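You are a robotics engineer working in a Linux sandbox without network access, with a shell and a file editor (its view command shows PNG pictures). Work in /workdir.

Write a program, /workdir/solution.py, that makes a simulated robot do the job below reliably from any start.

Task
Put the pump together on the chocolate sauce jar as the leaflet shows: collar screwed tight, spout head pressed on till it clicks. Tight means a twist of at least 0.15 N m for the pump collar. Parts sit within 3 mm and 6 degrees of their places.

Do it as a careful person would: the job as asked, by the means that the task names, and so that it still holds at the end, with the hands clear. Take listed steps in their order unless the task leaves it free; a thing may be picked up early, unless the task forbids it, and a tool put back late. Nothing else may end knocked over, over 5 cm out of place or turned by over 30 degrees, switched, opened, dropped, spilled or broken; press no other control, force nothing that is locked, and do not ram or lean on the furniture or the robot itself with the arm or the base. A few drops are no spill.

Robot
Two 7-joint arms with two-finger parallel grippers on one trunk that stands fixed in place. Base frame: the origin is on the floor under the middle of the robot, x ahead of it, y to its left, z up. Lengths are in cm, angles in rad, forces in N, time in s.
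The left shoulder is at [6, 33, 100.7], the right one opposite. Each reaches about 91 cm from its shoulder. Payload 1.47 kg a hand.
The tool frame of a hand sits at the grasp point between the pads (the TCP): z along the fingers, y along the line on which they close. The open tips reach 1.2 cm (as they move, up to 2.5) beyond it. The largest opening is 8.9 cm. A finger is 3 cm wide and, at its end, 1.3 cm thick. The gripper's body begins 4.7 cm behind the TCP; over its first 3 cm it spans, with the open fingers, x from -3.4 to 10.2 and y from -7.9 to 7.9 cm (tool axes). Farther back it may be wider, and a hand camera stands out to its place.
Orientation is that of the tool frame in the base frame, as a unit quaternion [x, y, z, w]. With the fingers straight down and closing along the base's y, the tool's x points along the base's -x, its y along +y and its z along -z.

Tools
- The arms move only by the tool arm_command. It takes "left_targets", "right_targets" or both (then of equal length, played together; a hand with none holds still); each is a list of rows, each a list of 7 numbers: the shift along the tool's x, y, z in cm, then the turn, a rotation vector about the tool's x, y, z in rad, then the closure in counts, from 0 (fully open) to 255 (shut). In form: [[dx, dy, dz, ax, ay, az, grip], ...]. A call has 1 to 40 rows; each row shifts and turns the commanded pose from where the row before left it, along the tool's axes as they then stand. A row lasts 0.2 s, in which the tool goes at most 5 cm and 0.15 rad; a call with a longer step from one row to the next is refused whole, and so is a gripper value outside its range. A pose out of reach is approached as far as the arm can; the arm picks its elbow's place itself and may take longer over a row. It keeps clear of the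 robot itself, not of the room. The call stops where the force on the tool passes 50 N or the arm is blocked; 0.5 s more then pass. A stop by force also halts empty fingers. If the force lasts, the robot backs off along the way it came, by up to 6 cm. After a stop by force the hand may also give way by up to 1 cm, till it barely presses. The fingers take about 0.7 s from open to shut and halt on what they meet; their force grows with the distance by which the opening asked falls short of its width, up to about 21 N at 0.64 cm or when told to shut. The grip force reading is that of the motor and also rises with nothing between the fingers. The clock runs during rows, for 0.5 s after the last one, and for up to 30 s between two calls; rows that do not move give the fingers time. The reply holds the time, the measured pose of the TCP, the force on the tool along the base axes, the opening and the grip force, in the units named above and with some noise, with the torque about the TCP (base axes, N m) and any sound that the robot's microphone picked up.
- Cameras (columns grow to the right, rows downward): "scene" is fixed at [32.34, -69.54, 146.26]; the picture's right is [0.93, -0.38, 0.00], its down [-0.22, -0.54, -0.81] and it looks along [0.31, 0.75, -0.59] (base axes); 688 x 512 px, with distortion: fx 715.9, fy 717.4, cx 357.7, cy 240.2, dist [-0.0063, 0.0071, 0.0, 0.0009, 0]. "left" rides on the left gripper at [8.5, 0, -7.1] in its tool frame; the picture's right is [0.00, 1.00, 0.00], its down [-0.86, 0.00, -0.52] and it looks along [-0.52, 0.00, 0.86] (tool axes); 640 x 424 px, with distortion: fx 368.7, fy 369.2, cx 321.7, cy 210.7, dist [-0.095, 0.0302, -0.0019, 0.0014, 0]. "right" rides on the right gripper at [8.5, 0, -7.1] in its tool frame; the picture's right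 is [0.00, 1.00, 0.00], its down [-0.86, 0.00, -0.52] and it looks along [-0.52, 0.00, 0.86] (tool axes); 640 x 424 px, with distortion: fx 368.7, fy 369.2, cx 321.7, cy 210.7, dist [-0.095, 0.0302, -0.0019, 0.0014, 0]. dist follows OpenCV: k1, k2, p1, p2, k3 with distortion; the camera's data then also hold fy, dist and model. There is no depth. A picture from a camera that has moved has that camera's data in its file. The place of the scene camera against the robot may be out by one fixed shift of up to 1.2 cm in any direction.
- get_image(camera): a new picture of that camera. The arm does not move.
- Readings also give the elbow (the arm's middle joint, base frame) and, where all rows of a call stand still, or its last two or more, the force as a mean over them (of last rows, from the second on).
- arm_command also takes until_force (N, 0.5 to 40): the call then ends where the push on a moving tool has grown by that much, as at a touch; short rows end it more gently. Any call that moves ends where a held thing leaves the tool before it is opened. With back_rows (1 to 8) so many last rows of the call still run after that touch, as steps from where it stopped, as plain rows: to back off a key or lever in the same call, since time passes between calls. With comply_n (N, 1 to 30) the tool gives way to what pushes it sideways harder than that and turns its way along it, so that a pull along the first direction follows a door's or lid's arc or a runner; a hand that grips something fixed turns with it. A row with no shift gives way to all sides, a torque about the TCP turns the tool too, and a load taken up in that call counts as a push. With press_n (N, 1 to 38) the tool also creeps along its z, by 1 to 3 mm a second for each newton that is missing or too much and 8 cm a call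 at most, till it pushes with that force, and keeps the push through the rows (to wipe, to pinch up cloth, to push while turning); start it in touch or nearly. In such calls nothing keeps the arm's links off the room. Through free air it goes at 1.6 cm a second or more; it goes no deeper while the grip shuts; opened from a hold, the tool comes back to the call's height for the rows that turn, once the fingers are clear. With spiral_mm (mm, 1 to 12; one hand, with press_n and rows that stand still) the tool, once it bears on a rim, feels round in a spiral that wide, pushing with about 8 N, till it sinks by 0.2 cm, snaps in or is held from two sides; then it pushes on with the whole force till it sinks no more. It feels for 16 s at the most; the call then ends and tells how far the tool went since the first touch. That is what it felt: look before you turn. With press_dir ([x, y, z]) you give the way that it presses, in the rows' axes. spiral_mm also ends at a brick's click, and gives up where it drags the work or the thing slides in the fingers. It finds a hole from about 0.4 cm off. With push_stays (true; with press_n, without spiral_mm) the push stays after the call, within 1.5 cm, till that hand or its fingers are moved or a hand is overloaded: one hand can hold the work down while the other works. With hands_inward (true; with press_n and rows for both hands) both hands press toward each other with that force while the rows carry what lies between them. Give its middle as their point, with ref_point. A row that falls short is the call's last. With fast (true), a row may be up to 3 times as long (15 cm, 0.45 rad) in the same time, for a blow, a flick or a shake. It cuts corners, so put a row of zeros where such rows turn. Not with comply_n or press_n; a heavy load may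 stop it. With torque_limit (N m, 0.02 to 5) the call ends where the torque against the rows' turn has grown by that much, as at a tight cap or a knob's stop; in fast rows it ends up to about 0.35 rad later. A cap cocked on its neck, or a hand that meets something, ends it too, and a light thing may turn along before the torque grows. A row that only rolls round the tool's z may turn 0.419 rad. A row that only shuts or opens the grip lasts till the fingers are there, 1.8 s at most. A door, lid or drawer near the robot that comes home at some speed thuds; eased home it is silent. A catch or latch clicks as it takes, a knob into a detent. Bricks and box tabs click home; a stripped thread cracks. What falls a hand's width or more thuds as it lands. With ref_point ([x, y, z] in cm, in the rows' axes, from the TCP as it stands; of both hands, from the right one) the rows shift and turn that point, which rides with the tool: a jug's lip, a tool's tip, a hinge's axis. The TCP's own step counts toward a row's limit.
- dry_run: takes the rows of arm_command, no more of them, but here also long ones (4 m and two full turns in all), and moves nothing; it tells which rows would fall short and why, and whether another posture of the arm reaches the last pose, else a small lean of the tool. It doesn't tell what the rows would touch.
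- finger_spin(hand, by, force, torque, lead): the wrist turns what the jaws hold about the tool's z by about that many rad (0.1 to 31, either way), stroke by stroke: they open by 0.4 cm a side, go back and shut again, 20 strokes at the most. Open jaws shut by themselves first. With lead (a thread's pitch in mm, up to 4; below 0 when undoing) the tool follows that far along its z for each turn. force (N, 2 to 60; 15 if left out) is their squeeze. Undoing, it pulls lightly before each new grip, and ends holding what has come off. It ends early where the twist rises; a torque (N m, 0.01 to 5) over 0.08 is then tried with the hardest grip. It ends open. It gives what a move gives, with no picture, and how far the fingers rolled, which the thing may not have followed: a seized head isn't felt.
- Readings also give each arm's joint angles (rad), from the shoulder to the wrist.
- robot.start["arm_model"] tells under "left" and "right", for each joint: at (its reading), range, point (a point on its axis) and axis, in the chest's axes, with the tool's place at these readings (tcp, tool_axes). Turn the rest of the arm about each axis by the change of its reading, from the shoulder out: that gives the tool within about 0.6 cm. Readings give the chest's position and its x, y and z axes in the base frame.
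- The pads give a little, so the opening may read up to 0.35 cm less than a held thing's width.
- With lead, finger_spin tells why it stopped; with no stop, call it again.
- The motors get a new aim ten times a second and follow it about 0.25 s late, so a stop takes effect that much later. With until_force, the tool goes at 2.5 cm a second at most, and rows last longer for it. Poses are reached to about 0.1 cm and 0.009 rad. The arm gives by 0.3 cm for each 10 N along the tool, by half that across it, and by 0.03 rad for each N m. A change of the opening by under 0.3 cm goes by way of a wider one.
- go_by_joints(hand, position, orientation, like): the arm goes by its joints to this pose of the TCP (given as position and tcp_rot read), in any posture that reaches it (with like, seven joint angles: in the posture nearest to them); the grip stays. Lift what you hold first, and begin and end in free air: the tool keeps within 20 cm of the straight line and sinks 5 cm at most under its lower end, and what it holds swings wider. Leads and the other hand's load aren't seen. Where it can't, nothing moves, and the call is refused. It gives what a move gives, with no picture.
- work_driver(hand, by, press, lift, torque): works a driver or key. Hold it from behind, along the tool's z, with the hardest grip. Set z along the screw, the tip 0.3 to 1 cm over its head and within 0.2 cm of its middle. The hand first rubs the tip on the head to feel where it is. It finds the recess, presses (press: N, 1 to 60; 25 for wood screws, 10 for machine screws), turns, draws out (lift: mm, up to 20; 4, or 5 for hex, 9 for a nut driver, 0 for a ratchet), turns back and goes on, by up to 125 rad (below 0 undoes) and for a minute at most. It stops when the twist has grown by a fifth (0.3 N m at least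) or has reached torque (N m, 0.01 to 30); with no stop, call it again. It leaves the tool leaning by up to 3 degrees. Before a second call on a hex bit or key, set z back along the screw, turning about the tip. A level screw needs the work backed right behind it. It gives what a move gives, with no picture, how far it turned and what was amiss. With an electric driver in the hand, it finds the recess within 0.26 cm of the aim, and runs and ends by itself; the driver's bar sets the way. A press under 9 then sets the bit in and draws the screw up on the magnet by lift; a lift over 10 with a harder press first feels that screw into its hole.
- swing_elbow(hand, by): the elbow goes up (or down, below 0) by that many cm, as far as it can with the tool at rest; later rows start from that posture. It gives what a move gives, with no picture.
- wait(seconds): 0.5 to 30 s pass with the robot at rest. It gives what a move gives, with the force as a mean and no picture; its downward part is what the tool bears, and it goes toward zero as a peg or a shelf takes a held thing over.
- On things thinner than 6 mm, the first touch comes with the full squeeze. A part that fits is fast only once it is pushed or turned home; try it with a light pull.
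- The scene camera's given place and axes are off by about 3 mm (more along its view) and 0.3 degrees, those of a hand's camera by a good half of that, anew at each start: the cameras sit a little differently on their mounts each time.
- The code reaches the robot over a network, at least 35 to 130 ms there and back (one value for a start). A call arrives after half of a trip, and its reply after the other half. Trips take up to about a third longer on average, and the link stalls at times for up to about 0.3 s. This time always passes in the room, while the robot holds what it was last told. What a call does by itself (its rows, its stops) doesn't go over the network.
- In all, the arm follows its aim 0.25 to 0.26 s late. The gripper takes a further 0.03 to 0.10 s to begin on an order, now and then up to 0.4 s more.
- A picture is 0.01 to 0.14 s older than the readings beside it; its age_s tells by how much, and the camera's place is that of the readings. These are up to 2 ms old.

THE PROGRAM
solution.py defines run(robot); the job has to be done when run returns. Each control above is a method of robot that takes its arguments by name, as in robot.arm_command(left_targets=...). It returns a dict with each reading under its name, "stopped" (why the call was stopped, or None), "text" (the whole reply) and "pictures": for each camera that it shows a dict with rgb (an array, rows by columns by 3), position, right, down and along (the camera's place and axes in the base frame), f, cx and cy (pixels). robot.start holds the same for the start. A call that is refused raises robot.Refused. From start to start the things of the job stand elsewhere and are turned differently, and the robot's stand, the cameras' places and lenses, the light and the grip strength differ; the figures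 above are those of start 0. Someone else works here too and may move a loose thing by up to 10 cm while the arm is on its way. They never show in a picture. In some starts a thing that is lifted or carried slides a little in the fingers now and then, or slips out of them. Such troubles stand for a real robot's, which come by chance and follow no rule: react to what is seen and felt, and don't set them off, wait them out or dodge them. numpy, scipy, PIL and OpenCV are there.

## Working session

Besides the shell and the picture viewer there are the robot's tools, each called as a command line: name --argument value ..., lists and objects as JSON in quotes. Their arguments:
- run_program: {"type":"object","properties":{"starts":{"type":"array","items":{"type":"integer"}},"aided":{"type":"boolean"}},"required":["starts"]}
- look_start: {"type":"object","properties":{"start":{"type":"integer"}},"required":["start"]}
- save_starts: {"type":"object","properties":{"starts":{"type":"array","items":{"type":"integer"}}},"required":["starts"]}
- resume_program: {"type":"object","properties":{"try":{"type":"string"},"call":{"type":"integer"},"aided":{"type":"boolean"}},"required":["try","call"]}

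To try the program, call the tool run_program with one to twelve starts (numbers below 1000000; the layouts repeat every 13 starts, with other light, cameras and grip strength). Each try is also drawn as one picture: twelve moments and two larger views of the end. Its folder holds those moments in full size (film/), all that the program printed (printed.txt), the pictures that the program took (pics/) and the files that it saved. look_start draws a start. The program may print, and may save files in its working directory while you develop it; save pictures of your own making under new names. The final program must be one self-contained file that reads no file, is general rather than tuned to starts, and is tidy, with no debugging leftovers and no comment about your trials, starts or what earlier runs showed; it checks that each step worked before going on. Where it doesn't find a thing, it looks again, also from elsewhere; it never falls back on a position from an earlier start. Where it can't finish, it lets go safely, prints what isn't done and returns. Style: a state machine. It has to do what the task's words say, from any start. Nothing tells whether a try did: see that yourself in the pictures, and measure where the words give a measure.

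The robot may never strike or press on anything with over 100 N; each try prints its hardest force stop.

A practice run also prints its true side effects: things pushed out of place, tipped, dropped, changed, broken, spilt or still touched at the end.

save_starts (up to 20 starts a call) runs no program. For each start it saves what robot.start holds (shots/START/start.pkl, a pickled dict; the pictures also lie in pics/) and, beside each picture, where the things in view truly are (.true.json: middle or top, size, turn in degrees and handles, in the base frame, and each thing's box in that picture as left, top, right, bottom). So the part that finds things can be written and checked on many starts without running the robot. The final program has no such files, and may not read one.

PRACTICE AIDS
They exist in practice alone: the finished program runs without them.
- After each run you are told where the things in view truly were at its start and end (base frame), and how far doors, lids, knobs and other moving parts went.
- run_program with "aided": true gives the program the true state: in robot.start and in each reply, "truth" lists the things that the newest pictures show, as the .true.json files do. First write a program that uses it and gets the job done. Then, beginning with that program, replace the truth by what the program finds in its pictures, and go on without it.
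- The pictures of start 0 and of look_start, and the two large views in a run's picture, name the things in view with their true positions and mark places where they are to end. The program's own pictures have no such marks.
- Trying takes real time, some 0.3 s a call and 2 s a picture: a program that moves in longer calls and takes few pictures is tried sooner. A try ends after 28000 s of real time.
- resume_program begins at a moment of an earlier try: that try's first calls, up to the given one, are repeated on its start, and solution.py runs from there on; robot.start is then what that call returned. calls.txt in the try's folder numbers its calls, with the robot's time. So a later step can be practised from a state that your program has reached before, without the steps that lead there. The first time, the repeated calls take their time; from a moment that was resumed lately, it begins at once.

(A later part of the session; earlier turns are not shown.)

```bash
cd /workdir && cat src/e_job.py
```

```text
# ---------------------------------------------------------------------------
# Choosing how to take a part
# ---------------------------------------------------------------------------


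@dataclass
class Grasp:
    cost: float
    hold: Hold
    azimuth: float
    opening: float
    arm: Arm = None

    def tool(self, part_pose):
        return part_pose @ self.hold.tool(self.azimuth)


def spout_passes(azimuth):
    """Whether the spout passes between fingers that lean this many degrees away from its heading."""
    return not 30 < abs(wrap(azimuth)) < 135


def facing(arm, bench):
    return heading(bench.jar.p - arm.model.shoulder)


def placements(arm, bench, held):
    """(Cost, turn) for the ways in which the arm can hold the part upright over the pump, the best first."""
    offsets = np.arange(-60, 61, 15)
    headings = facing(arm, bench) - held.inverse().azimuth + offsets
    costs = np.abs(offsets) / 150 + arm.strains(
        [Pose(bench.jar.p + UP * bench.part.entry, yaw(turn)) @ held.inverse() for turn in headings])
    if bench.part is HEAD:
        costs += np.abs(wrap(headings - heading(bench.jar.R[:, 0]))) / 100
    return [(costs[i], headings[i]) for i in costs.argsort() if np.isfinite(costs[i])]


def clear_grasps(bench, holds):
    """The grasps for which the hand can come straight down on the part where it is."""
    part = bench.part
    pose, obstacles = bench.places[part], bench.obstacles(part)
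    azimuths = [azimuth for azimuth in range(0, 360, 10) if part is not HEAD or spout_passes(azimuth)]
    best = {}
    for hold in holds:
        p, R = stacked([pose @ hold.tool(azimuth) for azimuth in azimuths])
        for slack, extra in ((2.2, 0.0), (1.1, 0.5)):
            opened, shut = hand_spheres(hold.width + slack), hand_spheres(hold.width)
            floor = np.minimum(*(obstacles.gap_to_floor(placed(hand, p, R)) for hand in (opened, shut)))
            gap = np.min([obstacles.gap_to_things(placed(opened, p + UP * up, R)) for up in (0, 2, 4, 7, 10)], 0)
            cost = hold.cost + extra + np.maximum(0, 1.8 - gap) + 2 * np.maximum(0, 0.4 - floor)
            for i in np.flatnonzero((floor > 0.12) & (gap > 0.3)):
                if (hold, i) not in best or cost[i] < best[hold, i].cost:
                    best[hold, i] = Grasp(cost[i], hold, azimuths[i], hold.width + slack)
    return list(best.values())


def fitting_grasps(arms, bench, failures):
    """The grasps in which an arm can both take the part and fit it, the best first."""
    pose = bench.places[bench.part]
    options, grasps = clear_grasps(bench, bench.part.holds), []
    tools = [option.tool(pose) for option in options]
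    for arm in arms if options else ():
        fitting = {}
        for option, tool, strain in zip(options, tools, arm.strains(tools)):
            kind = option.hold.tilt, option.azimuth if bench.part is HEAD else 0
            if np.isfinite(strain) and kind not in fitting:
                fitting[kind] = min(placements(arm, bench, option.tool(Pose(np.zeros(3))).inverse()), default=[np.inf])[0]
            cost = (option.cost + strain + fitting.get(kind, np.inf) + max(0, 12 - arm.side * pose.p[1]) / 40
                    + 2 * sum(tool.is_near(failure, 2, 25) for failure in failures))
            if np.isfinite(cost):
                grasps.append(replace(option, cost=cost, arm=arm))
    return sorted(grasps, key=lambda grasp: grasp.cost)


# ---------------------------------------------------------------------------
# The job
# ---------------------------------------------------------------------------

SURVEY_SPOTS = ((-16, 19, 0), (-6, 14, -15), (-20, 33, -25))  # left hand's x and y from the jar, and azimuth
FEELING_PATTERN = ((0, 0), (0.22, 0), (-0.22, 0), (0, 0.22), (0, -0.22))
LOOK_HEIGHT = 7.0
TOUCH_FORCE = 4
HOLD_DOWN_FORCE = 14  # keeps the loose jar from turning along with the collar
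CLICK_FORCE = 18
TIGHT_TORQUE = 0.22
SPOUT_TOLERANCE = 2.5
MOST_VISITS = 9
COLLAR_TURNING = Hold(43, 3.25, 0, 4.75)


class State(enum.Enum):
    SURVEY = "find the jar and the parts"
    CALIBRATE = "calibrate the cameras on the jar"
    PICK = "take it"
    CARRY = "carry it to the jar"
    ALIGN = "line it up"
    INSERT = "set it in"
    PRESS = "press it on till it clicks"
    CHECK = "see it in its place"
    SCREW = "screw it tight"
    AIM = "turn the spout to the label"
    PUT_BACK = "put it down to take it anew"
    BACK_OFF = "move freely"
    DONE = "finish"


class Stuck(Exception):
    """The job cannot go on."""


class Job:
    """The state machine. Each state is a method that returns the next state."""

    def __init__(self, robot):
        readings = dict(robot.start)
        self.arms = [Arm(robot, hand, readings) for hand in HANDS]
        self.arms[0].other, self.arms[1].other = self.arms[::-1]
        self.arm = self.arms[0]  # the arm at work
        self.bench = Bench()
        self.visits = Counter()
        self.failures = []  # tool poses of grasps that came to nothing
        self.calibrated = self.tight = False
        self.turn = self.mouth = None  # how the held part is turned over the pump, and where it is to enter

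    def run(self):
        state = State.SURVEY
        try:
            while state is not State.DONE:
                state = self.step(state)
        except Stuck as reason:
            missing = ", ".join(part.name for part in PARTS[len(self.bench.fitted):])
            print(f"Not fitted: {missing}. {reason}")
        for action in (self.put_back, *(partial(self.park, arm) for arm in self.arms)):
            try:
                action()
            except (Dropped, Blocked):
                self.back_off()

    def step(self, state):
        self.visits[state, self.bench.part] += 1
        if self.tries(state) > MOST_VISITS:
            raise Stuck(f"At the {self.bench.part.name}, could not {state.value}.")
        try:
            return getattr(self, state.name.lower())()
        except Dropped:
            return State.CHECK
        except Blocked:
            return State.BACK_OFF

    def tries(self, state):
        return self.visits[state, self.bench.part]

    # -- moving and looking ------------------------------------------------

    @property
    def middle(self):
        """The jar's foot; until the jar is found, a point at table height in front of the robot."""
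        return self.bench.jar.p if self.bench.jar else self.arm.model.shoulder * [1, 0, 1] + [66, 0, -26]

    def go(self, arm, *poses):
        unknown = Obstacles(self.middle[2] + 12, self.middle[0] + 18, [])
        return arm.travel(list(poses), self.bench.obstacles() if self.bench.jar else unknown)

    def park(self, arm):
        pose = Pose([42, arm.side * 42, self.middle[2] + 32], tool_axes(0, 30))
        if not arm.pose.is_near(pose, 2, 10):
            self.go(arm, pose)

    def view_of_pump(self, arm, azimuth, tilt, height, distance):
        """A picture centred on the pump's axis at that height, or None if the arm cannot get there."""
        R = tool_axes(azimuth, tilt)
        if not self.go(arm, Pose(self.middle + UP * height - R @ (CAMERA_PLACE + CAMERA_LOOK * distance), R)):
            return None
        arm.grip(FULL_OPENING)
        return arm.look()

    def inspect(self, tilt, height, outward, attempt):
        """A picture that shows the jar, from another side with each attempt, or None."""
        sides = [(arm, turn) for turn in (outward, outward + 20, -20) for arm in (self.arm, self.arm.other)]
        for arm, turn in sides[(attempt - 1) % len(sides):]:
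            self.park(arm.other)
            view = self.view_of_pump(arm, facing(arm, self.bench) - arm.side * turn, tilt, height, 24)
            if view and self.bench.see_jar([view]):
                return view
        return None

    def views_from_above(self, x, y, azimuth):
        views, waiting = [], [arm for arm in self.arms if not arm.load]
        for arm in waiting * 2:
            pose = Pose(self.middle + [x, arm.side * y, 31], tool_axes(arm.side * azimuth, 40))
            if arm in waiting and self.go(arm, pose):
                waiting.remove(arm)
                arm.grip(FULL_OPENING)
                views.append(arm.look())
            elif arm in waiting:
                self.park(arm.other)
        return views

    def holding(self, height, place):
        """The tool pose that holds the part upright over that place, that high above the jar's foot."""
        return Pose([*place[:2], self.bench.floor + height], yaw(self.turn)) @ self.arm.load.held.inverse()

    @property
    def held_height(self):
        return (self.arm.pose @ self.arm.load.held).p[2] - self.bench.floor

    # -- states ------------------------------------------------------------

    def survey(self):
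        """Look over the board, from one spot after another until everything is found."""
        bench, views, seen = self.bench, [], False
        if self.arm.load:
            self.park(self.arm)
        loose = [part for part in (BARREL, COLLAR, HEAD, PLUNGER, SPRING)
                 if part not in bench.fitted and not (self.arm.load and part is bench.part)]
        for spot in np.roll(SURVEY_SPOTS, 1 - self.tries(State.SURVEY), 0):
            views += self.views_from_above(*spot)
            bench.jar = bench.jar or find_jar(views)
            seen = bench.jar and bench.see_jar(views)
            if seen:
                bench.see_label(views)
                loose = [part for part in loose if not bench.see_loose(part, views)]
                if not loose:
                    break
        if not seen:
            return State.SURVEY
        if not self.calibrated:
            return State.CALIBRATE
        return State.CARRY if self.arm.load else State.CHECK if bench.part in loose else State.PICK

    def calibrate(self):
        bench, fits = self.bench, []
        for arm in self.arms[::-1]:
            self.park(arm.other)
            views = [self.view_of_pump(arm, facing(arm, bench) + turn, tilt, NECK_TOP, 21)
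                     for turn, tilt in ((-35, 45), (35, 45), (0, 75))]
            good = [one for view in views if view
                    if (one := fit(JAR, bench.jar, [view], shifts(0.5, *LEVEL, UP))).good]
            if len(good) < 2:
                return State.SURVEY
            fits += good
        floor = bench.floor
        bench.jar = calibrate(bench.jar, fits, self.arms)
        bench.places = {part: pose.raised(bench.floor - floor) for part, pose in bench.places.items()}
        self.calibrated = True
        return State.PICK

    def pick(self):
        bench, part = self.bench, self.bench.part
        if part not in bench.places:
            return State.SURVEY
        expected = bench.places[part]
        for grasp in fitting_grasps(self.arms, bench, self.failures)[:12]:
            self.park(grasp.arm.other)
            grasp.arm.grip(grasp.opening)
            if self.go(grasp.arm, grasp.tool(expected).raised(LOOK_HEIGHT), grasp.tool(expected)):
                break
        else:
            return State.SURVEY
        arm = self.arm = grasp.arm
        if not bench.see_loose(part, [arm.look()]):
            return State.SURVEY
        pose = bench.places[part]
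        if not pose.is_near(expected, 1.2, 12):
            return State.PICK

        tool = grasp.tool(pose)
        arm.reach(tool.raised(LOOK_HEIGHT - 1))
        if not arm.move(tool, step=1.0, until_force=TOUCH_FORCE + 1)["stopped"]:
            arm.settle(tool, 0.2)
            arm.grip(0)
        if arm.closure < 255 or not arm.grips(grasp.hold.width):
            self.failures.append(tool)
            arm.grip(grasp.opening)
            arm.reach(tool.raised(LOOK_HEIGHT))
            return State.SURVEY
        held = arm.pose.inverse() @ bench.places.pop(part)
        held = held.turned(rotation(np.cross(held.axis, held.axis * [1, 0, 1])), np.zeros(3))
        arm.load = Load(part, Pose(held.p * [1, 0, 1], held.R), arm.opening, arm.pose)
        arm.move(arm.aim.raised(4.5), step=1.0)
        return State.CARRY

    def carry(self):
        """Bring the part to a spot from which its hand's camera sees the pump."""
        arm, bench, entry = self.arm, self.bench, self.bench.part.entry
        jar = bench.jar.p
        for _, self.turn in placements(arm, bench, arm.load.held):
            over = self.holding(entry + 2.5, jar)
            aside = over.shifted(yaw(over.azimuth) @ [-5.5, 3.5 * arm.side, 1.5])
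            if self.go(arm, aside, over, self.holding(entry - 4, jar)):
                return State.ALIGN
            self.park(arm.other)
        return State.PUT_BACK

    def align(self):
        """Measure the pump's mouth and the held part with both cameras, a quarter turn apart."""
        arm, bench, part = self.arm, self.bench, self.bench.part
        aside = arm.look()
        bench.see_jar([aside])
        jar = bench.jar.p
        over = self.holding(part.entry + 1.2, jar)
        if np.linalg.norm(over.p - arm.pose.p) > 10:
            return State.CARRY
        arm.move(over.raised(1.3), over, still=1)
        across = []
        for turn in (90, 70, 50, 110):
            if view := self.view_of_pump(arm.other, over.azimuth + arm.side * turn, 88, part.entry, 25):
                across.append(view)
                break
        if not bench.see_jar([aside, *across]):
            return State.SURVEY
        if np.linalg.norm(bench.jar.p - jar) > 1.0:
            return State.CARRY
        arm.load.held = bench.see_in_hand(arm, [arm.look(), *across])
        self.mouth = bench.see_rod_tip([aside, *across]) if PLUNGER in bench.fitted else bench.jar.p
        return State.INSERT

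    def lower(self, place, start, enough, goal):
        """Lower the part from start to goal, feeling round the place if it stops before it is low enough."""
        arm = self.arm
        for offset in FEELING_PATTERN:
            spot = place + yaw(arm.aim.azimuth) @ [*offset, 0]
            arm.reach(self.holding(start, spot), 0.12)
            arm.move(self.holding(goal, spot), step=0.3, until_force=TOUCH_FORCE)
            if self.held_height < enough:
                return True
            arm.move(arm.aim.raised(start - self.held_height), step=0.8)
        return False

    def insert(self):
        arm, bench, part = self.arm, self.bench, self.bench.part
        start, jar = part.entry + 0.7, bench.jar.p
        if part is HEAD:
            if self.lower(self.mouth, start, part.entry - 0.3, part.seat):
                return State.PRESS
        elif part is COLLAR:
            if (self.lower(self.mouth, start, part.entry - 3.4, part.entry - 4)
                    and self.lower(jar, FLANGE_TOP + 0.6, NECK_TOP, part.seat)):
                arm.let_go()
                return State.CHECK
        else:
            heights = np.arange(part.entry, part.seat - 0.4, -0.1)
            hand = placed(hand_spheres(arm.opening), *stacked([self.holding(height, jar) for height in heights]))
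            lowest = heights[bench.obstacles().gap(hand) > 0.35].min()
            if self.lower(jar, start, min(lowest + 0.8, part.entry - 0.5), lowest):
                arm.let_go()
                return State.CHECK
        return self.withdraw()

    def withdraw(self):
        """Lift the part off the pump, to line it up again or, every third time, to take it anew."""
        arm = self.arm
        arm.move(arm.aim.raised(self.bench.part.entry + 2.5 - self.held_height), step=1.0)
        return State.CARRY if self.tries(State.INSERT) % 3 else State.PUT_BACK

    def press(self):
        arm = self.arm
        reply = arm.move(still=12, press_n=CLICK_FORCE, press_dir=(arm.pose.R.T @ -UP).tolist())
        if "snap" not in reply["text"]:
            before = arm.pose
            if not arm.move(before.raised(3.0), step=0.3, until_force=TOUCH_FORCE)["stopped"]:
                return self.withdraw()
            arm.move(before, step=0.5, until_force=TOUCH_FORCE)
        arm.let_go()
        return State.CHECK

    def check(self):
        """See whether the part is on the pump, and how well it sits."""
        bench, part = self.bench, self.bench.part
        bench.places.pop(part, None)
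        attempt = self.tries(State.CHECK)
        if part is SPRING:
            view = self.inspect(41, FLANGE_TOP - 1, 0, attempt)
            if not (view and bench.see_spring_in_barrel(view)):
                return State.SURVEY
            bench.fitted.append(part)
            return State.PICK
        view = self.inspect(75, 14, 35 if part is HEAD else 0, attempt)
        pose = view and bench.see_on_pump(part, view)
        if not pose:
            return State.SURVEY
        proud = pose.p[2] - bench.floor - part.seat
        if part is COLLAR and proud < THREAD_LENGTH + 0.5 and (proud > 0.3 or not self.tight):
            bench.places[part] = pose
            return State.SCREW
        if proud > 0.4:
            bench.places[part] = pose
            return State.PICK
        if part is HEAD:
            bench.places[part] = pose
            return State.AIM if bench.see_label([view]) else State.CHECK
        bench.fitted.append(part)
        return State.PICK

    def around(self, hold, height, azimuth):
        """The tool pose for a hold on a part that stands on the pump at that height."""
        return hold.tool(azimuth).shifted(self.bench.jar.p + UP * height)

    def approach(self, arm, hold, height, start, end):
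        """Bring the open hand round the part on the pump, able to turn it from start to end."""
        sweep = [self.around(hold, height, azimuth) for azimuth in np.linspace(start, end, 3)]
        self.park(arm.other)
        arm.grip(hold.width + 1.9)
        if not self.go(arm, sweep[0].raised(LOOK_HEIGHT), *sweep):
            return False
        self.arm = arm
        if arm.move(sweep[0], step=1.0, until_force=TOUCH_FORCE + 1)["stopped"]:
            raise Blocked("the fingers met the pump")
        return True

    def close_on(self, hold, height, azimuth):
        self.arm.settle(self.around(hold, height, azimuth), 0.2)
        self.arm.grip(0)
        if not self.arm.grips(hold.width):
            raise Blocked("the part is not between the fingers")

    def screw(self):
        """Turn the collar down by strokes: briskly while the thread runs free, then slowly, holding the jar down."""
        bench, hold = self.bench, COLLAR_TURNING
        height = bench.places[COLLAR].p[2] - bench.floor
        free = THREAD_LENGTH / THREAD_PITCH * 360 - 80 if height > COLLAR.seat + 0.6 else 0
        if not any(self.approach(arm, hold, height, facing(arm, bench) + 45, facing(arm, bench) - 45)
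                   for arm in (self.arm, self.arm.other)):
            return State.CHECK
        arm, start, stops = self.arm, facing(self.arm, bench) + 45, 0
        for stroke in range(26):
            arm.grip(hold.width + 1.9)
            arm.move(arm.aim.raised(1.5), self.around(hold, height + 1.5, start), still=1)
            if stroke % 3 == 0:
                bench.see_jar([arm.look()])
            self.close_on(hold, height, start)
            if free > 5:
                turn = min(free, 90)
                reply = arm.move(self.around(hold, height - turn / 360 * THREAD_PITCH, start - turn),
                                 turn=0.1, torque_limit=0.13)
                free = 0 if reply["stopped"] else free - turn
            else:
                press = {"press_n": HOLD_DOWN_FORCE, "press_dir": (arm.pose.R.T @ -UP).tolist()}
                arm.move(still=5, push_stays=True, **press)
                turn, pace = (12, 0.012) if stops else (68, 0.03)
                reply = arm.move(arm.aim.turned(yaw(-turn), arm.aim.p), turn=pace, torque_limit=TIGHT_TORQUE, **press)
                stops = stops + 1 if reply["stopped"] else 0
            height = max(COLLAR.seat, height - wrap(start - arm.pose.azimuth) / 360 * THREAD_PITCH)
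            self.tight = stops == 2
            if self.tight:
                break
        arm.let_go(LOOK_HEIGHT)
        return State.CHECK

    def aim(self):
        """Turn the head on the pump by one stroke, unless its spout points to the label's middle."""
        bench, hold = self.bench, HEAD.holds[0]
        view = self.inspect(38, HEAD.seat, 0, 1)
        pose = view and bench.see_on_pump(HEAD, view)
        if not pose:
            return State.CHECK
        bench.places[HEAD] = pose
        spout = heading(pose.R[:, 0])
        error = wrap(heading(bench.jar.R[:, 0]) - spout)
        if abs(error) < SPOUT_TOLERANCE:
            bench.fitted.append(HEAD)
            return State.DONE
        strokes = [(abs(start + error - end) + (abs(start - ahead) + abs(end - ahead)) / 8 + 6 * (arm is not self.arm),
                    arm, start, end)
                   for arm in self.arms for ahead in [facing(arm, bench)]
                   for start in ahead + np.arange(-60, 61, 5) if spout_passes(start - spout)
                   for end in [np.clip(start + error, ahead - 60, ahead + 60)] if end != start]
        for _, arm, start, end in sorted(strokes, key=lambda stroke: stroke[0])[:20]:
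            if self.approach(arm, hold, HEAD.seat, start, end):
                self.close_on(hold, HEAD.seat, start)
                arm.move(self.around(hold, HEAD.seat, end), turn=0.1, still=1, torque_limit=0.12)
                arm.let_go()
                break
        return State.AIM

    def put_back(self):
        """Set a held part down where it was taken; failing a route, where it is."""
        arm = self.arm
        if arm.load:
            self.failures.append(arm.load.taken_at)
            self.park(arm.other)
            self.go(arm, arm.load.taken_at.raised(4.5), arm.load.taken_at)
            arm.move(arm.aim.raised(arm.load.taken_at.p[2] - arm.aim.p[2] - 0.3), step=0.5, until_force=TOUCH_FORCE)
            arm.let_go()
        return State.SURVEY

    def back_off(self):
        """After a move was stopped: open a hand that has no load, and lift the hands clear."""
        for arm in self.arms:
            with suppress(Dropped, Blocked):
                if arm.closure == 255 and not arm.load:
                    arm.grip(arm.opening + 2.0)
                arm.move(arm.aim.raised(np.clip(self.middle[2] + 28 - arm.aim.p[2], 0.5, 6.0)), until_force=15)
        return State.CARRY if self.arm.load else State.CHECK if self.calibrated else State.SURVEY


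def run(robot):
    Job(robot).run()
```

```bash
cd /workdir && cat src/d2_search.py
```

```text
# ---------------------------------------------------------------------------
# Finding things
# ---------------------------------------------------------------------------

LEVEL = np.eye(3)[:2]
MARGIN = 200


def find_jar(views):
    """The jar, from its shoulder: the widest round patch that is not wood. None if not seen."""
    fits = [Fit(None)]
    for view in views:
        patch = (view.colours["any"] > 0.5) & view.table & view.free
        depth = cv2.distanceTransform(patch.astype(np.uint8), cv2.DIST_L2, 5)
        for _ in range(2):
            _, radius, _, pixel = cv2.minMaxLoc(depth)
            if radius > 25:
                cv2.circle(depth, pixel, int(2 * radius), 0, -1)
                ray = view.ray(np.array(pixel))
                shoulder = view.camera.p + ray * view.focal[0] * JAR_RADIUS / radius / (ray @ view.camera.axis)
                rough = fit(JAR, Pose(shoulder - UP * JAR_SHOULDER), [view], shifts(0.6, *LEVEL) + shifts(2.0, ray))
                fits.append(fit(JAR, rough.pose, views, shifts(0.6, *LEVEL, UP)))
    best = max(fits, key=lambda one: one.support)
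    return best.pose if best.good else None


def find_label(views, jar):
    """The heading of the label's middle, from the steps in brightness at its ends. None if neither shows."""
    outward = circle(UP, np.radians(np.arange(360)))[0]
    wall = jar.p + JAR_RADIUS * outward + np.linspace(*LABEL_HEIGHTS, 24)[:, None, None] * UP
    score = np.zeros(360)
    for view in views:
        pixels = view.project(wall)
        seen = view.shows(pixels, view.free) & ((unit(view.camera.p - wall) * outward).sum(-1) > 0.25)
        light = sample(view.light, pixels)
        step = sum(np.roll(light, -k, 1) - np.roll(light, k, 1) for k in (1, 2, 3, 4)) / 4
        low, high = np.percentile(step * np.roll(seen, 4, 1) * np.roll(seen, -4, 1), [35, 65], axis=0)
        score += np.roll(np.maximum(low, 0), LABEL_HALF_ANGLE) + np.roll(np.maximum(-high, 0), -LABEL_HALF_ANGLE)
    near = score.argmax() + np.arange(-4, 5)
    return np.average(near, weights=score[near % 360] ** 2) if score.max() > 0.35 else None


def find_stands(view, jar, covers):
    """Cylinders for the board's wooden fittings, found by the circles of their tops."""
    grid = jar.p + np.dstack([*np.mgrid[-15:18:0.1, -33:33:0.1], np.zeros((330, 660))])
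    offsets = np.mgrid[-2:2.05:0.1, -2:2.05:0.1]
    distance, stands = np.hypot(*offsets), []
    for height, radius, bore in STANDS:
        hidden = cv2.dilate(view.silhouette(covers + [(*stand, stand[2]) for stand in stands]), disc(3))
        pixels = view.project(grid + UP * height)
        slopes = np.gradient(sample(view.light, pixels)) * view.shows(pixels, view.free & view.table & (hidden == 0))
        slopes /= np.hypot(*slopes) + 0.02
        rims = (np.abs(distance - bore) < 0.08) * np.sign(bore) - (np.abs(distance - radius) < 0.08)
        kernels = offsets / (distance + 1e-9) * rims / np.abs(rims).sum()
        score = sum(cv2.filter2D(slope, -1, kernel) for slope, kernel in zip(slopes, kernels))
        stands += [(foot, foot + UP * height, radius)
                   for foot in grid[(score > 0.55) & (score == cv2.dilate(score, disc(15)))]]
    return stands


def match(part, pose, view, evidence, centre, slack):
    """How well the part's silhouette fills a patch round that pixel, and the pose where it does so best."""
    middle = pose.apply(part.middle)
    shape = view.silhouette(part.cones_at(pose.shifted(view.at_height(centre, middle[2]) - middle)), MARGIN)
    x, y, w, h = np.array(cv2.boundingRect(shape)) + [-6, -6, 12, 12]
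    slack = min(slack, x, y, shape.shape[1] - x - w, shape.shape[0] - y - h)
    if slack < 0:
        return 0.0, pose
    inside = shape[y:y + h, x:x + w]
    around = cv2.dilate(inside, disc(5)) - inside
    kernel = (inside / inside.sum() - around / around.sum()).astype(np.float32) / 2
    scores = cv2.matchTemplate(evidence[y - slack:y + h + slack, x - slack:x + w + slack], kernel, cv2.TM_CCORR)
    _, score, _, offset = cv2.minMaxLoc(scores)
    return score, pose.shifted(view.at_height(centre + offset - slack, middle[2]) - middle)


def sightings(part, view, height, covers):
    """(Score, pose) for the ways in which the part, resting at that height, matches a patch of its colour."""
    hidden = cv2.dilate(view.silhouette(covers + cones_of(view.carried)), disc(4))
    colour, known = view.colours[part.colour], view.free & view.table & (hidden == 0)
    evidence = np.pad((2 * colour - 1) * known, MARGIN).astype(np.float32)
    patches = cv2.morphologyEx(((colour > 0.5) & known).astype(np.uint8), cv2.MORPH_OPEN, disc(2))
    _, _, stats, centres = cv2.connectedComponentsWithStats(patches)
    rests, found = [part.resting(*rest) for rest in part.rests], []
    for (_, _, wide, tall, area), centre in zip(stats[1:], centres[1:]):
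        if 1.5 < area / view.scale(view.at_height(centre, height + 2)) ** 2 < 130:
            for rest in rests:
                turned = [Pose(UP * height, yaw(turn)) @ rest for turn in range(0, 1 if part.looks_round(rest) else 360, 12)]
                found.append(max((match(part, pose, view, evidence, centre, max(wide, tall) // 2 + 4) for pose in turned),
                                 key=lambda way: way[0]))
    return found


class Bench:
    """What is known of the things: the jar, the parts fitted to it, and where the others are."""

    def __init__(self):
        self.jar = None
        self.fitted = []
        self.places = {}
        self.stands = []

    @property
    def part(self):
        """The part whose turn it is."""
        return PARTS[len(self.fitted)]

    @property
    def floor(self):
        return self.jar.p[2]

    @property
    def far_edge(self):
        return self.jar.p[0] + 21

    @property
    def pump(self):
        return {JAR: self.jar, **{part: self.jar.raised(part.seat) for part in self.fitted}}

    @property
    def poses(self):
        return {**self.pump, **self.places}

    def obstacles(self, *without):
        return Obstacles(self.floor, self.far_edge + 4, self.stands + cylinders_of(self.poses, *without))

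    def see_jar(self, views):
        """Bring the jar's place up to date, and tell whether it was seen."""
        def fitted_near(place):
            guess = Pose([*place[:2], self.floor], self.jar.R)
            return fit(JAR, guess, views, shifts(0.4, *LEVEL), covers=cones_of(self.poses, JAR))

        seen = fitted_near(self.jar.p)
        if not seen.good and (elsewhere := find_jar(views)):
            seen = fitted_near(elsewhere.p)
        if seen.good:
            self.jar = seen.pose
        return seen.good

    def see_label(self, views):
        label = find_label(views, self.jar)
        if label is not None:
            self.jar = Pose(self.jar.p, yaw(label))
        return label is not None

    def see_stands(self, views):
        for view in views:
            found = find_stands(view, self.jar, cones_of(self.poses))
            self.stands = found + [stand for stand in self.stands
                                   if all(np.linalg.norm(stand[0] - new[0]) > 2.5 for new in found)]

    def see_loose(self, part, views):
        """Bring a loose part's place up to date, and tell whether it was seen."""
        expected = [self.places.pop(part)] if part in self.places else []
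        covers = cones_of(self.poses)
        found = sorted((way for view in views for way in sightings(part, view, self.floor, covers)),
                       key=lambda way: -way[0])
        guesses = expected + [pose for score, pose in found if score > 0.3 and pose.p[0] < self.far_edge + 4][:10]
        if not guesses:
            return False

        def fitted_near(guess, *freedoms):
            spin = [] if part.looks_round(guess) else turns(6, UP)
            return fit(part, guess, views, [*shifts(0.4, *LEVEL), *spin, *freedoms], guess.apply(part.middle), covers)

        fits = [fitted_near(guess) for guess in guesses]
        best = max(fits, key=lambda one: one.quality + one.good + 0.1 * bool(expected and one is fits[0]))
        if best.support < 0.8:
            askew = fitted_near(best.pose, *shifts(0.7, UP), *turns(8, *LEVEL)[:2 if part is HEAD else 0])
            best = askew if askew.support > best.support + 0.15 else best
        if best.good:
            self.places[part] = best.pose
        return best.good

    def see_on_pump(self, part, view):
        """The part's pose if it stands on the pump, fitted or not; else None."""
        covers = cones_of(self.poses, part)
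        freedoms = shifts(0.4, UP) + shifts(0.15, *(LEVEL if view.camera.axis[2] < -0.9 else [view.camera.R[:, 0]]))
        if part is HEAD:
            freedoms += turns(10, UP)
        fits = [fit(part, Pose(self.jar.p + UP * height, yaw(turn)), [view], freedoms, covers=covers)
                for height in (part.seat, part.seat + 0.9) for turn in range(0, 360, 20 if part is HEAD else 360)]
        best = max(fits, key=lambda one: one.quality)
        return best.pose if best.good and best.pose.p[2] > self.floor + part.seat - 0.6 else None

    def see_spring_in_barrel(self, view):
        """Whether coils streak the far wall of the bore, which is smooth while the barrel is empty."""
        away = heading(self.jar.p - view.camera.p)
        outward = circle(UP, np.radians(away + np.arange(-60, 61, 5)))[0]
        wall = self.jar.p + BORE_RADIUS * outward + (SPRING.seat + np.linspace(2.0, 4.2, 23))[:, None, None] * UP
        streaks = np.abs(view.light - cv2.GaussianBlur(view.light, (0, 0), 1.5))
        return np.percentile(sample(streaks, view.project(wall)), 80) > 0.04

    def see_rod_tip(self, views):
        guess = self.poses[PLUNGER]
        seen = fit(PLUNGER, guess, views, shifts(0.2, *LEVEL, UP) + turns(1.5, *LEVEL),
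                   guess.apply(PLUNGER.middle), cones_of(self.poses, PLUNGER))
        return (seen.pose if seen.good else guess).apply(UP * PLUNGER.length)

    def see_in_hand(self, arm, views):
        """The held part in the tool frame, or None. The pictures count the more, the more it has slid."""
        tool, part = arm.pose, arm.load.part
        before, (x, y, z), pads = tool @ arm.load.held, tool.R.T, tool.apply(UP)

        def fitted_near(guess, spread):
            freedoms = shifts(0.25 * spread, x, z) + shifts(0.06, y) + turns(3.5 * spread, y)
            return fit(part, guess, views, freedoms + (turns(4, UP) if part is HEAD else []),
                       pads, cones_of(self.poses, part))

        best = fitted_near(before, 1)
        if best.support < 0.68:
            slid = [fitted_near(before.turned(rotation(y * np.radians(swing)), pads).shifted(x * across + z * out), 2)
                    for swing in range(-30, 31, 15) for across in (-1.2, 0, 1.2) for out in (0, 1.3)]
            best = fitted_near(max([best, *slid], key=lambda one: one.quality).pose, 1)
        slide = np.linalg.norm(best.pose.p - before.p)
        return tool.inverse() @ before.towards(best.pose, slide ** 2 / (slide ** 2 + 0.2 ** 2)) if best.good else None
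```

```bash
cd /workdir && cat src/d_vision.py
```

```text
# ---------------------------------------------------------------------------
# Pictures, and fitting the things' shapes to the edges in them
# ---------------------------------------------------------------------------

CAMERA_PLACE = np.array([8.5, 0.0, -7.1])
CAMERA_LOOK = unit(np.array([-0.52, 0.0, 0.86]))
MOUNT_SPREAD = np.array([0.15, 0.15, 0.25, 0.003, 0.003, 0.003])
TRIALS = np.random.default_rng(0).normal(size=(900, 6)) * np.linspace(0, 1.3, 900)[:, None] ** 0.3


def ramp(x, low, high):
    return np.clip((x - low) / (high - low), 0.0, 1.0)


def disc(radius):
    return cv2.getStructuringElement(cv2.MORPH_ELLIPSE, (2 * int(radius) + 1,) * 2)


def circle(axis, angles):
    """Unit vectors across the axis at these angles, and the directions in which they turn."""
    u = unit(np.cross([0.0, 1.0, 1e-3], axis))
    v = np.cross(axis, u)
    cos, sin = np.cos(angles)[:, None], np.sin(angles)[:, None]
    return cos * u + sin * v, cos * v - sin * u


def within(cones, points):
    inside = np.zeros(points.shape[:-1], bool)
    for foot, top, r0, r1 in cones:
        offset, length = points - foot, np.linalg.norm(top - foot)
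        height = offset @ ((top - foot) / length)
        radius = r0 + (r1 - r0) * height / length - 0.03
        inside |= (height > 0) & (height < length) & ((offset ** 2).sum(-1) - height ** 2 < radius ** 2)
    return inside


def sample(image, pixels):
    return cv2.remap(image, pixels.astype(np.float32), None, cv2.INTER_LINEAR, borderMode=cv2.BORDER_REPLICATE)


class View:
    """A hand camera's picture, its colours judged against the wood of the board."""

    def __init__(self, arm, picture):
        self.arm = arm
        self.given = Pose(picture["position"], np.c_[picture["right"], picture["down"], picture["along"]])
        self.focal = np.array([picture["f"], picture["fy"]])
        self.centre = np.array([picture["cx"], picture["cy"]])
        self.dist = np.array(picture["dist"], float)

        rgb = cv2.GaussianBlur(picture["rgb"].astype(np.float32), (0, 0), 0.8)
        r, g, b = np.log(rgb + 4).transpose(2, 0, 1)
        wood = (np.abs(r - g - 0.3) < 0.2) & (np.abs(b - g + 0.5) < 0.25) & (g > 4.1)
        warm, cool, light = (c - np.median(c[wood] if wood.any() else c) for c in (r - g, b - g, g))
        self.image = np.dstack([rgb / np.exp(np.median(g - light)), np.clip(warm, -0.25, 0.0) * 1.2])
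        self.light = light
        pale, red = ramp(cool, 0.08, 0.22), ramp(warm + cool / 2, 0.3, 0.5)
        other = np.maximum(pale, ramp(-light, 0.65, 0.95))
        self.colours = {
            "any": np.maximum(other, red),
            "white": pale * ramp(light, -0.6, -0.1) * (1 - red),
            "dark": ramp(-warm, 0.05, 0.19) * ramp(-light, 0.0, 0.35),
            "metal": cv2.morphologyEx(ramp(cool, 0.05, 0.16) * (1 - red), cv2.MORPH_CLOSE, disc(4)),
            "red": red}
        self.carried = {one.load.part: one.pose @ one.load.held for one in (arm, arm.other) if one.load}
        self.free = self.without_hands()
        self.table = self.table_top()

    @property
    def camera(self):
        error = self.arm.mount_error
        return self.given @ Pose(error[:3], rotation(error[3:]))

    def project(self, points):
        camera = self.camera
        local = (points - camera.p) @ camera.R
        x, y = np.moveaxis(np.clip(local[..., :2] / np.maximum(local[..., 2:], 0.5), -2, 2), -1, 0)
        k1, k2, p1, p2, k3 = self.dist
        r2 = x * x + y * y
        radial = 1 + r2 * (k1 + r2 * (k2 + r2 * k3))
        return np.stack([x * radial + 2 * p1 * x * y + p2 * (r2 + 2 * x * x),
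                         y * radial + 2 * p2 * x * y + p1 * (r2 + 2 * y * y)], -1) * self.focal + self.centre

    def ray(self, pixel):
        plain = cv2.undistortPoints(((pixel - self.centre) / self.focal).reshape(1, 1, 2), np.eye(3), self.dist)
        return self.camera.R @ unit(np.append(plain, 1.0))

    def at_height(self, pixel, height):
        ray = self.ray(pixel)
        return self.camera.p + ray * (height - self.camera.p[2]) / min(ray[2], -0.05)

    def scale(self, point):
        """Pixels to the cm at that point."""
        return self.focal[0] / max((point - self.camera.p) @ self.camera.axis, 3.0)

    def shows(self, pixels, mask):
        height, width = mask.shape
        x, y = np.moveaxis(np.round(pixels).astype(int), -1, 0)
        return (x >= 0) & (x < width) & (y >= 0) & (y < height) & (mask[y.clip(0, height - 1), x.clip(0, width - 1)] > 0)

    def silhouette(self, cones, margin=0):
        mask = np.zeros(np.add(self.light.shape, 2 * margin), np.uint8)
        for foot, top, r0, r1 in cones:
            across, _ = circle(unit(top - foot), np.linspace(0, 2 * np.pi, 32))
            corners = np.round((self.project(np.r_[foot + r0 * across, top + r1 * across]) + margin) * 8)
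            cv2.fillConvexPoly(mask, cv2.convexHull(corners.astype(np.int32)), 1, shift=3)
        return mask

    def without_hands(self):
        mask = np.ones(self.light.shape, np.uint8)
        for arm in (self.arm, self.arm.other):
            for foot, top, half in hand_boxes(arm.opening):
                corners = arm.pose.apply([end + half * np.array(signs) for end in (foot, top)
                                          for signs in itertools.product((-1, 1), repeat=3)])
                if ((corners - self.given.p) @ self.given.axis).min() > 1.5:
                    cv2.fillConvexPoly(mask, cv2.convexHull(self.project(corners).astype(np.int32)), 0)
        return cv2.erode(mask, disc(3), borderValue=0) > 0

    def table_top(self):
        count, labels, stats, _ = cv2.connectedComponentsWithStats((self.colours["any"] < 0.3).astype(np.uint8))
        mask = np.zeros(labels.shape, np.uint8)
        if count > 1:
            areas = stats[1:, cv2.CC_STAT_AREA]
            wood = np.isin(labels, 1 + np.flatnonzero(areas > areas.max() / 5))
            cv2.fillConvexPoly(mask, cv2.convexHull(cv2.findNonZero(wood.astype(np.uint8))), 1)
        return cv2.erode(mask, disc(3)) > 0


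def contour(thing, eye, spacing):
    """Points on the thing's rims and side lines as seen from eye, each with the line's direction."""
    rims = {(0.0, 0.0, height, radius): UP for height, radius in thing.bores}
    points, directions = [], []
    for foot, top, r0, r1 in thing.cones:
        axis, length = unit(top - foot), np.linalg.norm(top - foot)
        rims.update({(*foot, r0): axis, (*top, r1): axis})
        (u,), (v,) = circle(axis, np.zeros(1))
        x, y, z = (eye - foot) @ u, (eye - foot) @ v, (eye - foot) @ axis
        grazing = (r0 + (r1 - r0) * z / length) / (np.hypot(x, y) + 1e-9)
        if abs(grazing) < 1:
            for across in circle(axis, np.arctan2(y, x) + np.arccos(grazing) * np.array([-1, 1]))[0]:
                a, b = foot + r0 * across, top + r1 * across
                line = np.linspace(a, b, 2 + int(length / spacing))[1:-1]
                points.append(line)
                directions.append(np.broadcast_to(unit(b - a), line.shape))
    for (*centre, radius), axis in rims.items():
        across, along = circle(axis, np.arange(0, 2 * np.pi, spacing / radius))
        points.append(centre + radius * across)
        directions.append(along)
    return np.concatenate(points), np.concatenate(directions)


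class Trace:
    """A thing's visible edges in one view, and how much the picture is an edge to either side."""

    def __init__(self, view, thing, pose, covers, reach):
        self.view, self.reach = view, reach
        eye, cones = view.camera.p, thing.cones_at(pose)
        spacing = np.clip(3 / view.scale(pose.apply(thing.middle)), 0.08, 0.25)
        local, directions = contour(thing, pose.inverse().apply(eye), spacing)
        points = pose.apply(local)
        pixels = view.project(points)
        along = (view.project(pose.apply(local + 0.01 * spacing * directions)) - pixels) * 100
        normals = unit(along + 1e-9) @ [[0, 1], [-1, 0]]
        evenly = np.diff(np.cumsum(np.linalg.norm(along, axis=1)) // 3.5, prepend=0) > 0
        keep = np.flatnonzero(evenly & view.shows(pixels, view.free))
        steps = np.geomspace(0.7, 16, 36)[:, None] - 0.6
        sight = points[keep, None] + unit(eye - points[keep])[:, None] * steps
        keep = keep[~within([*cones, *covers, *cones_of(view.carried, thing)], sight).any(1)]
        self.points, self.pixels, self.normals = local[keep], pixels[keep], normals[keep]

        shape = view.silhouette(cones)
        ahead, behind = (view.shows(self.pixels + side * self.normals, shape) for side in (2.5, -2.5))
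        self.normals[ahead & ~behind] *= -1
        self.outline = ahead != behind
        self.strength = self.edge_strength(thing.colour) if len(keep) else np.zeros((0, 2 * reach + 1))

    def edge_strength(self, colour):
        view, width = self.view, 2 * self.reach + 1
        offsets = np.arange(-self.reach - 4, self.reach + 5)[:, None]
        pixels = self.pixels[:, None] + self.normals[:, None] * offsets
        image, own = sample(view.image, pixels), sample(view.colours[colour], pixels)
        slope = np.linalg.norm(image[:, 5:5 + width] - image[:, 3:3 + width], axis=-1)
        leaving = sum(own[:, 4 - k:4 - k + width] - own[:, 4 + k:4 + k + width] for k in (2, 3, 4)) / 3
        slope *= np.where(self.outline[:, None], 0.12 + np.maximum(leaving, 0), 0.0 if colour == "metal" else 0.5)
        return slope / (slope + 0.12) * view.shows(pixels[:, 4:-4], view.free)

    def offsets(self, pose):
        """How far out along their normals the edges lie with the thing at this pose."""
        return ((self.view.project(pose.apply(self.points)) - self.pixels) * self.normals).sum(1)

    def peaks(self):
        """The offset of the nearest clear edge in the picture for each edge point, and its strength."""
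        rows = np.arange(len(self.points))
        nearness = np.exp(-(np.arange(1 - self.reach, self.reach) / 3.0) ** 2)
        inner = self.strength[:, 1:-1]
        crest = (inner >= self.strength[:, :-2]) & (inner > self.strength[:, 2:])
        best = (inner * crest * nearness).argmax(1) + 1
        before, at, after = (self.strength[rows, best + k] for k in (-1, 0, 1))
        fraction = np.clip((after - before) / (2 * (2 * at - before - after) + 1e-9), -0.5, 0.5)
        return best - self.reach + fraction, at * crest[rows, best - 1]


@dataclass
class Fit:
    pose: Pose
    support: float = 0.0  # the share of the outline that lies on an edge in the pictures
    detail: float = 0.0  # the same for the edges inside the outline
    traces: list = field(default_factory=list)

    @property
    def good(self):
        return self.support > 0.55

    @property
    def quality(self):
        return self.support + self.detail / 2


def shifts(spread, *directions):
    return [np.r_[spread * np.asarray(direction), 0, 0, 0] for direction in directions]


def turns(degrees, *axes):
    return [np.r_[0, 0, 0, np.radians(degrees) * np.asarray(axis)] for axis in axes]


def fit(thing, guess, views, freedoms, pivot=None, covers=()):
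    """The pose near guess at which the thing's edges lie best on those in the views.

    Each freedom is a shift and a turn about the pivot, as large as the guess may be off.
    Cones in covers may hide the thing. The search narrows until it is within a pixel or two,
    and least squares take it from there.
    """
    freedoms, count = np.array(freedoms), len(freedoms)
    pivot = guess.p if pivot is None else pivot

    def place(x):
        move = x @ freedoms
        return guess.turned(rotation(move[3:]), pivot).shifted(move[:3])

    def traced(x, reach):
        traces = [Trace(view, thing, place(x), covers, reach) for view in views]
        slopes = [np.concatenate([t.offsets(place(x + 1e-3 * e)) for t in traces]) * 1e3 for e in np.eye(count)]
        return traces, np.array(slopes).T

    x, span = np.zeros(count), 24.0
    while span > 1:
        reach = int(2.2 * span) + 2
        traces, J = traced(x, reach)
        if len(J) < 12:
            return Fit(guess)
        span = min(span, 1.5 * np.sqrt((J ** 2).sum(1).mean()))
        spread = np.linalg.cholesky(np.linalg.inv(np.eye(count) + J.T @ J / len(J) / span ** 2))
        trials = TRIALS[:, :count] @ spread.T
        strength = cv2.GaussianBlur(np.concatenate([t.strength for t in traces]), (0, 1), span / 4, sigmaY=1)
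        columns = np.clip(np.round(trials @ J.T).astype(int) + reach, 0, 2 * reach)
        votes = strength[np.arange(len(J)), columns].mean(1)
        x = x + trials[(30 * votes / (votes.max() + 1e-9) - ((x + trials) ** 2).sum(1) / 2).argmax()]
        span /= 2.2
    for _ in range(3):
        traces, J = traced(x, 4)
        if len(J) < 12:
            return Fit(guess)
        found, strength = np.concatenate([t.peaks() for t in traces], 1)
        step = np.zeros(count)
        for _ in range(6):
            weight = strength / (1 + (found - J @ step) ** 2) ** 2 * 400 / max(len(J), 100)
            step = np.linalg.solve(J.T @ (J * weight[:, None]) + np.eye(count), J.T @ (found * weight) - x)
        x = x + step
    outline = np.concatenate([t.outline for t in traces])
    good = (np.abs(found - J @ step) < 1.6) & (strength > 0.2)
    return Fit(place(x), *(good[kind].sum() / max(kind.sum(), 12) for kind in (outline, ~outline)), traces)


def calibrate(pose, fits, arms):
    """Settle how each camera sits on its mount, from one still thing fitted view by view."""
    traces = [trace for one in fits for trace in one.traces]
    peaks = [trace.peaks() for trace in traces]

    def misfit(x):
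        for arm, error in zip(arms, x[3:].reshape(-1, 6)):
            arm.mount_error = error * MOUNT_SPREAD
        errors = [(trace.offsets(pose.shifted(x[:3])) - found) * strength * (np.abs(found) < 1.5) / 3
                  for trace, (found, strength) in zip(traces, peaks)]
        return np.concatenate(errors + [x[3:]])

    best = least_squares(misfit, np.zeros(3 + 6 * len(arms))).x
    misfit(best)
    return pose.shifted(best[:3])
```

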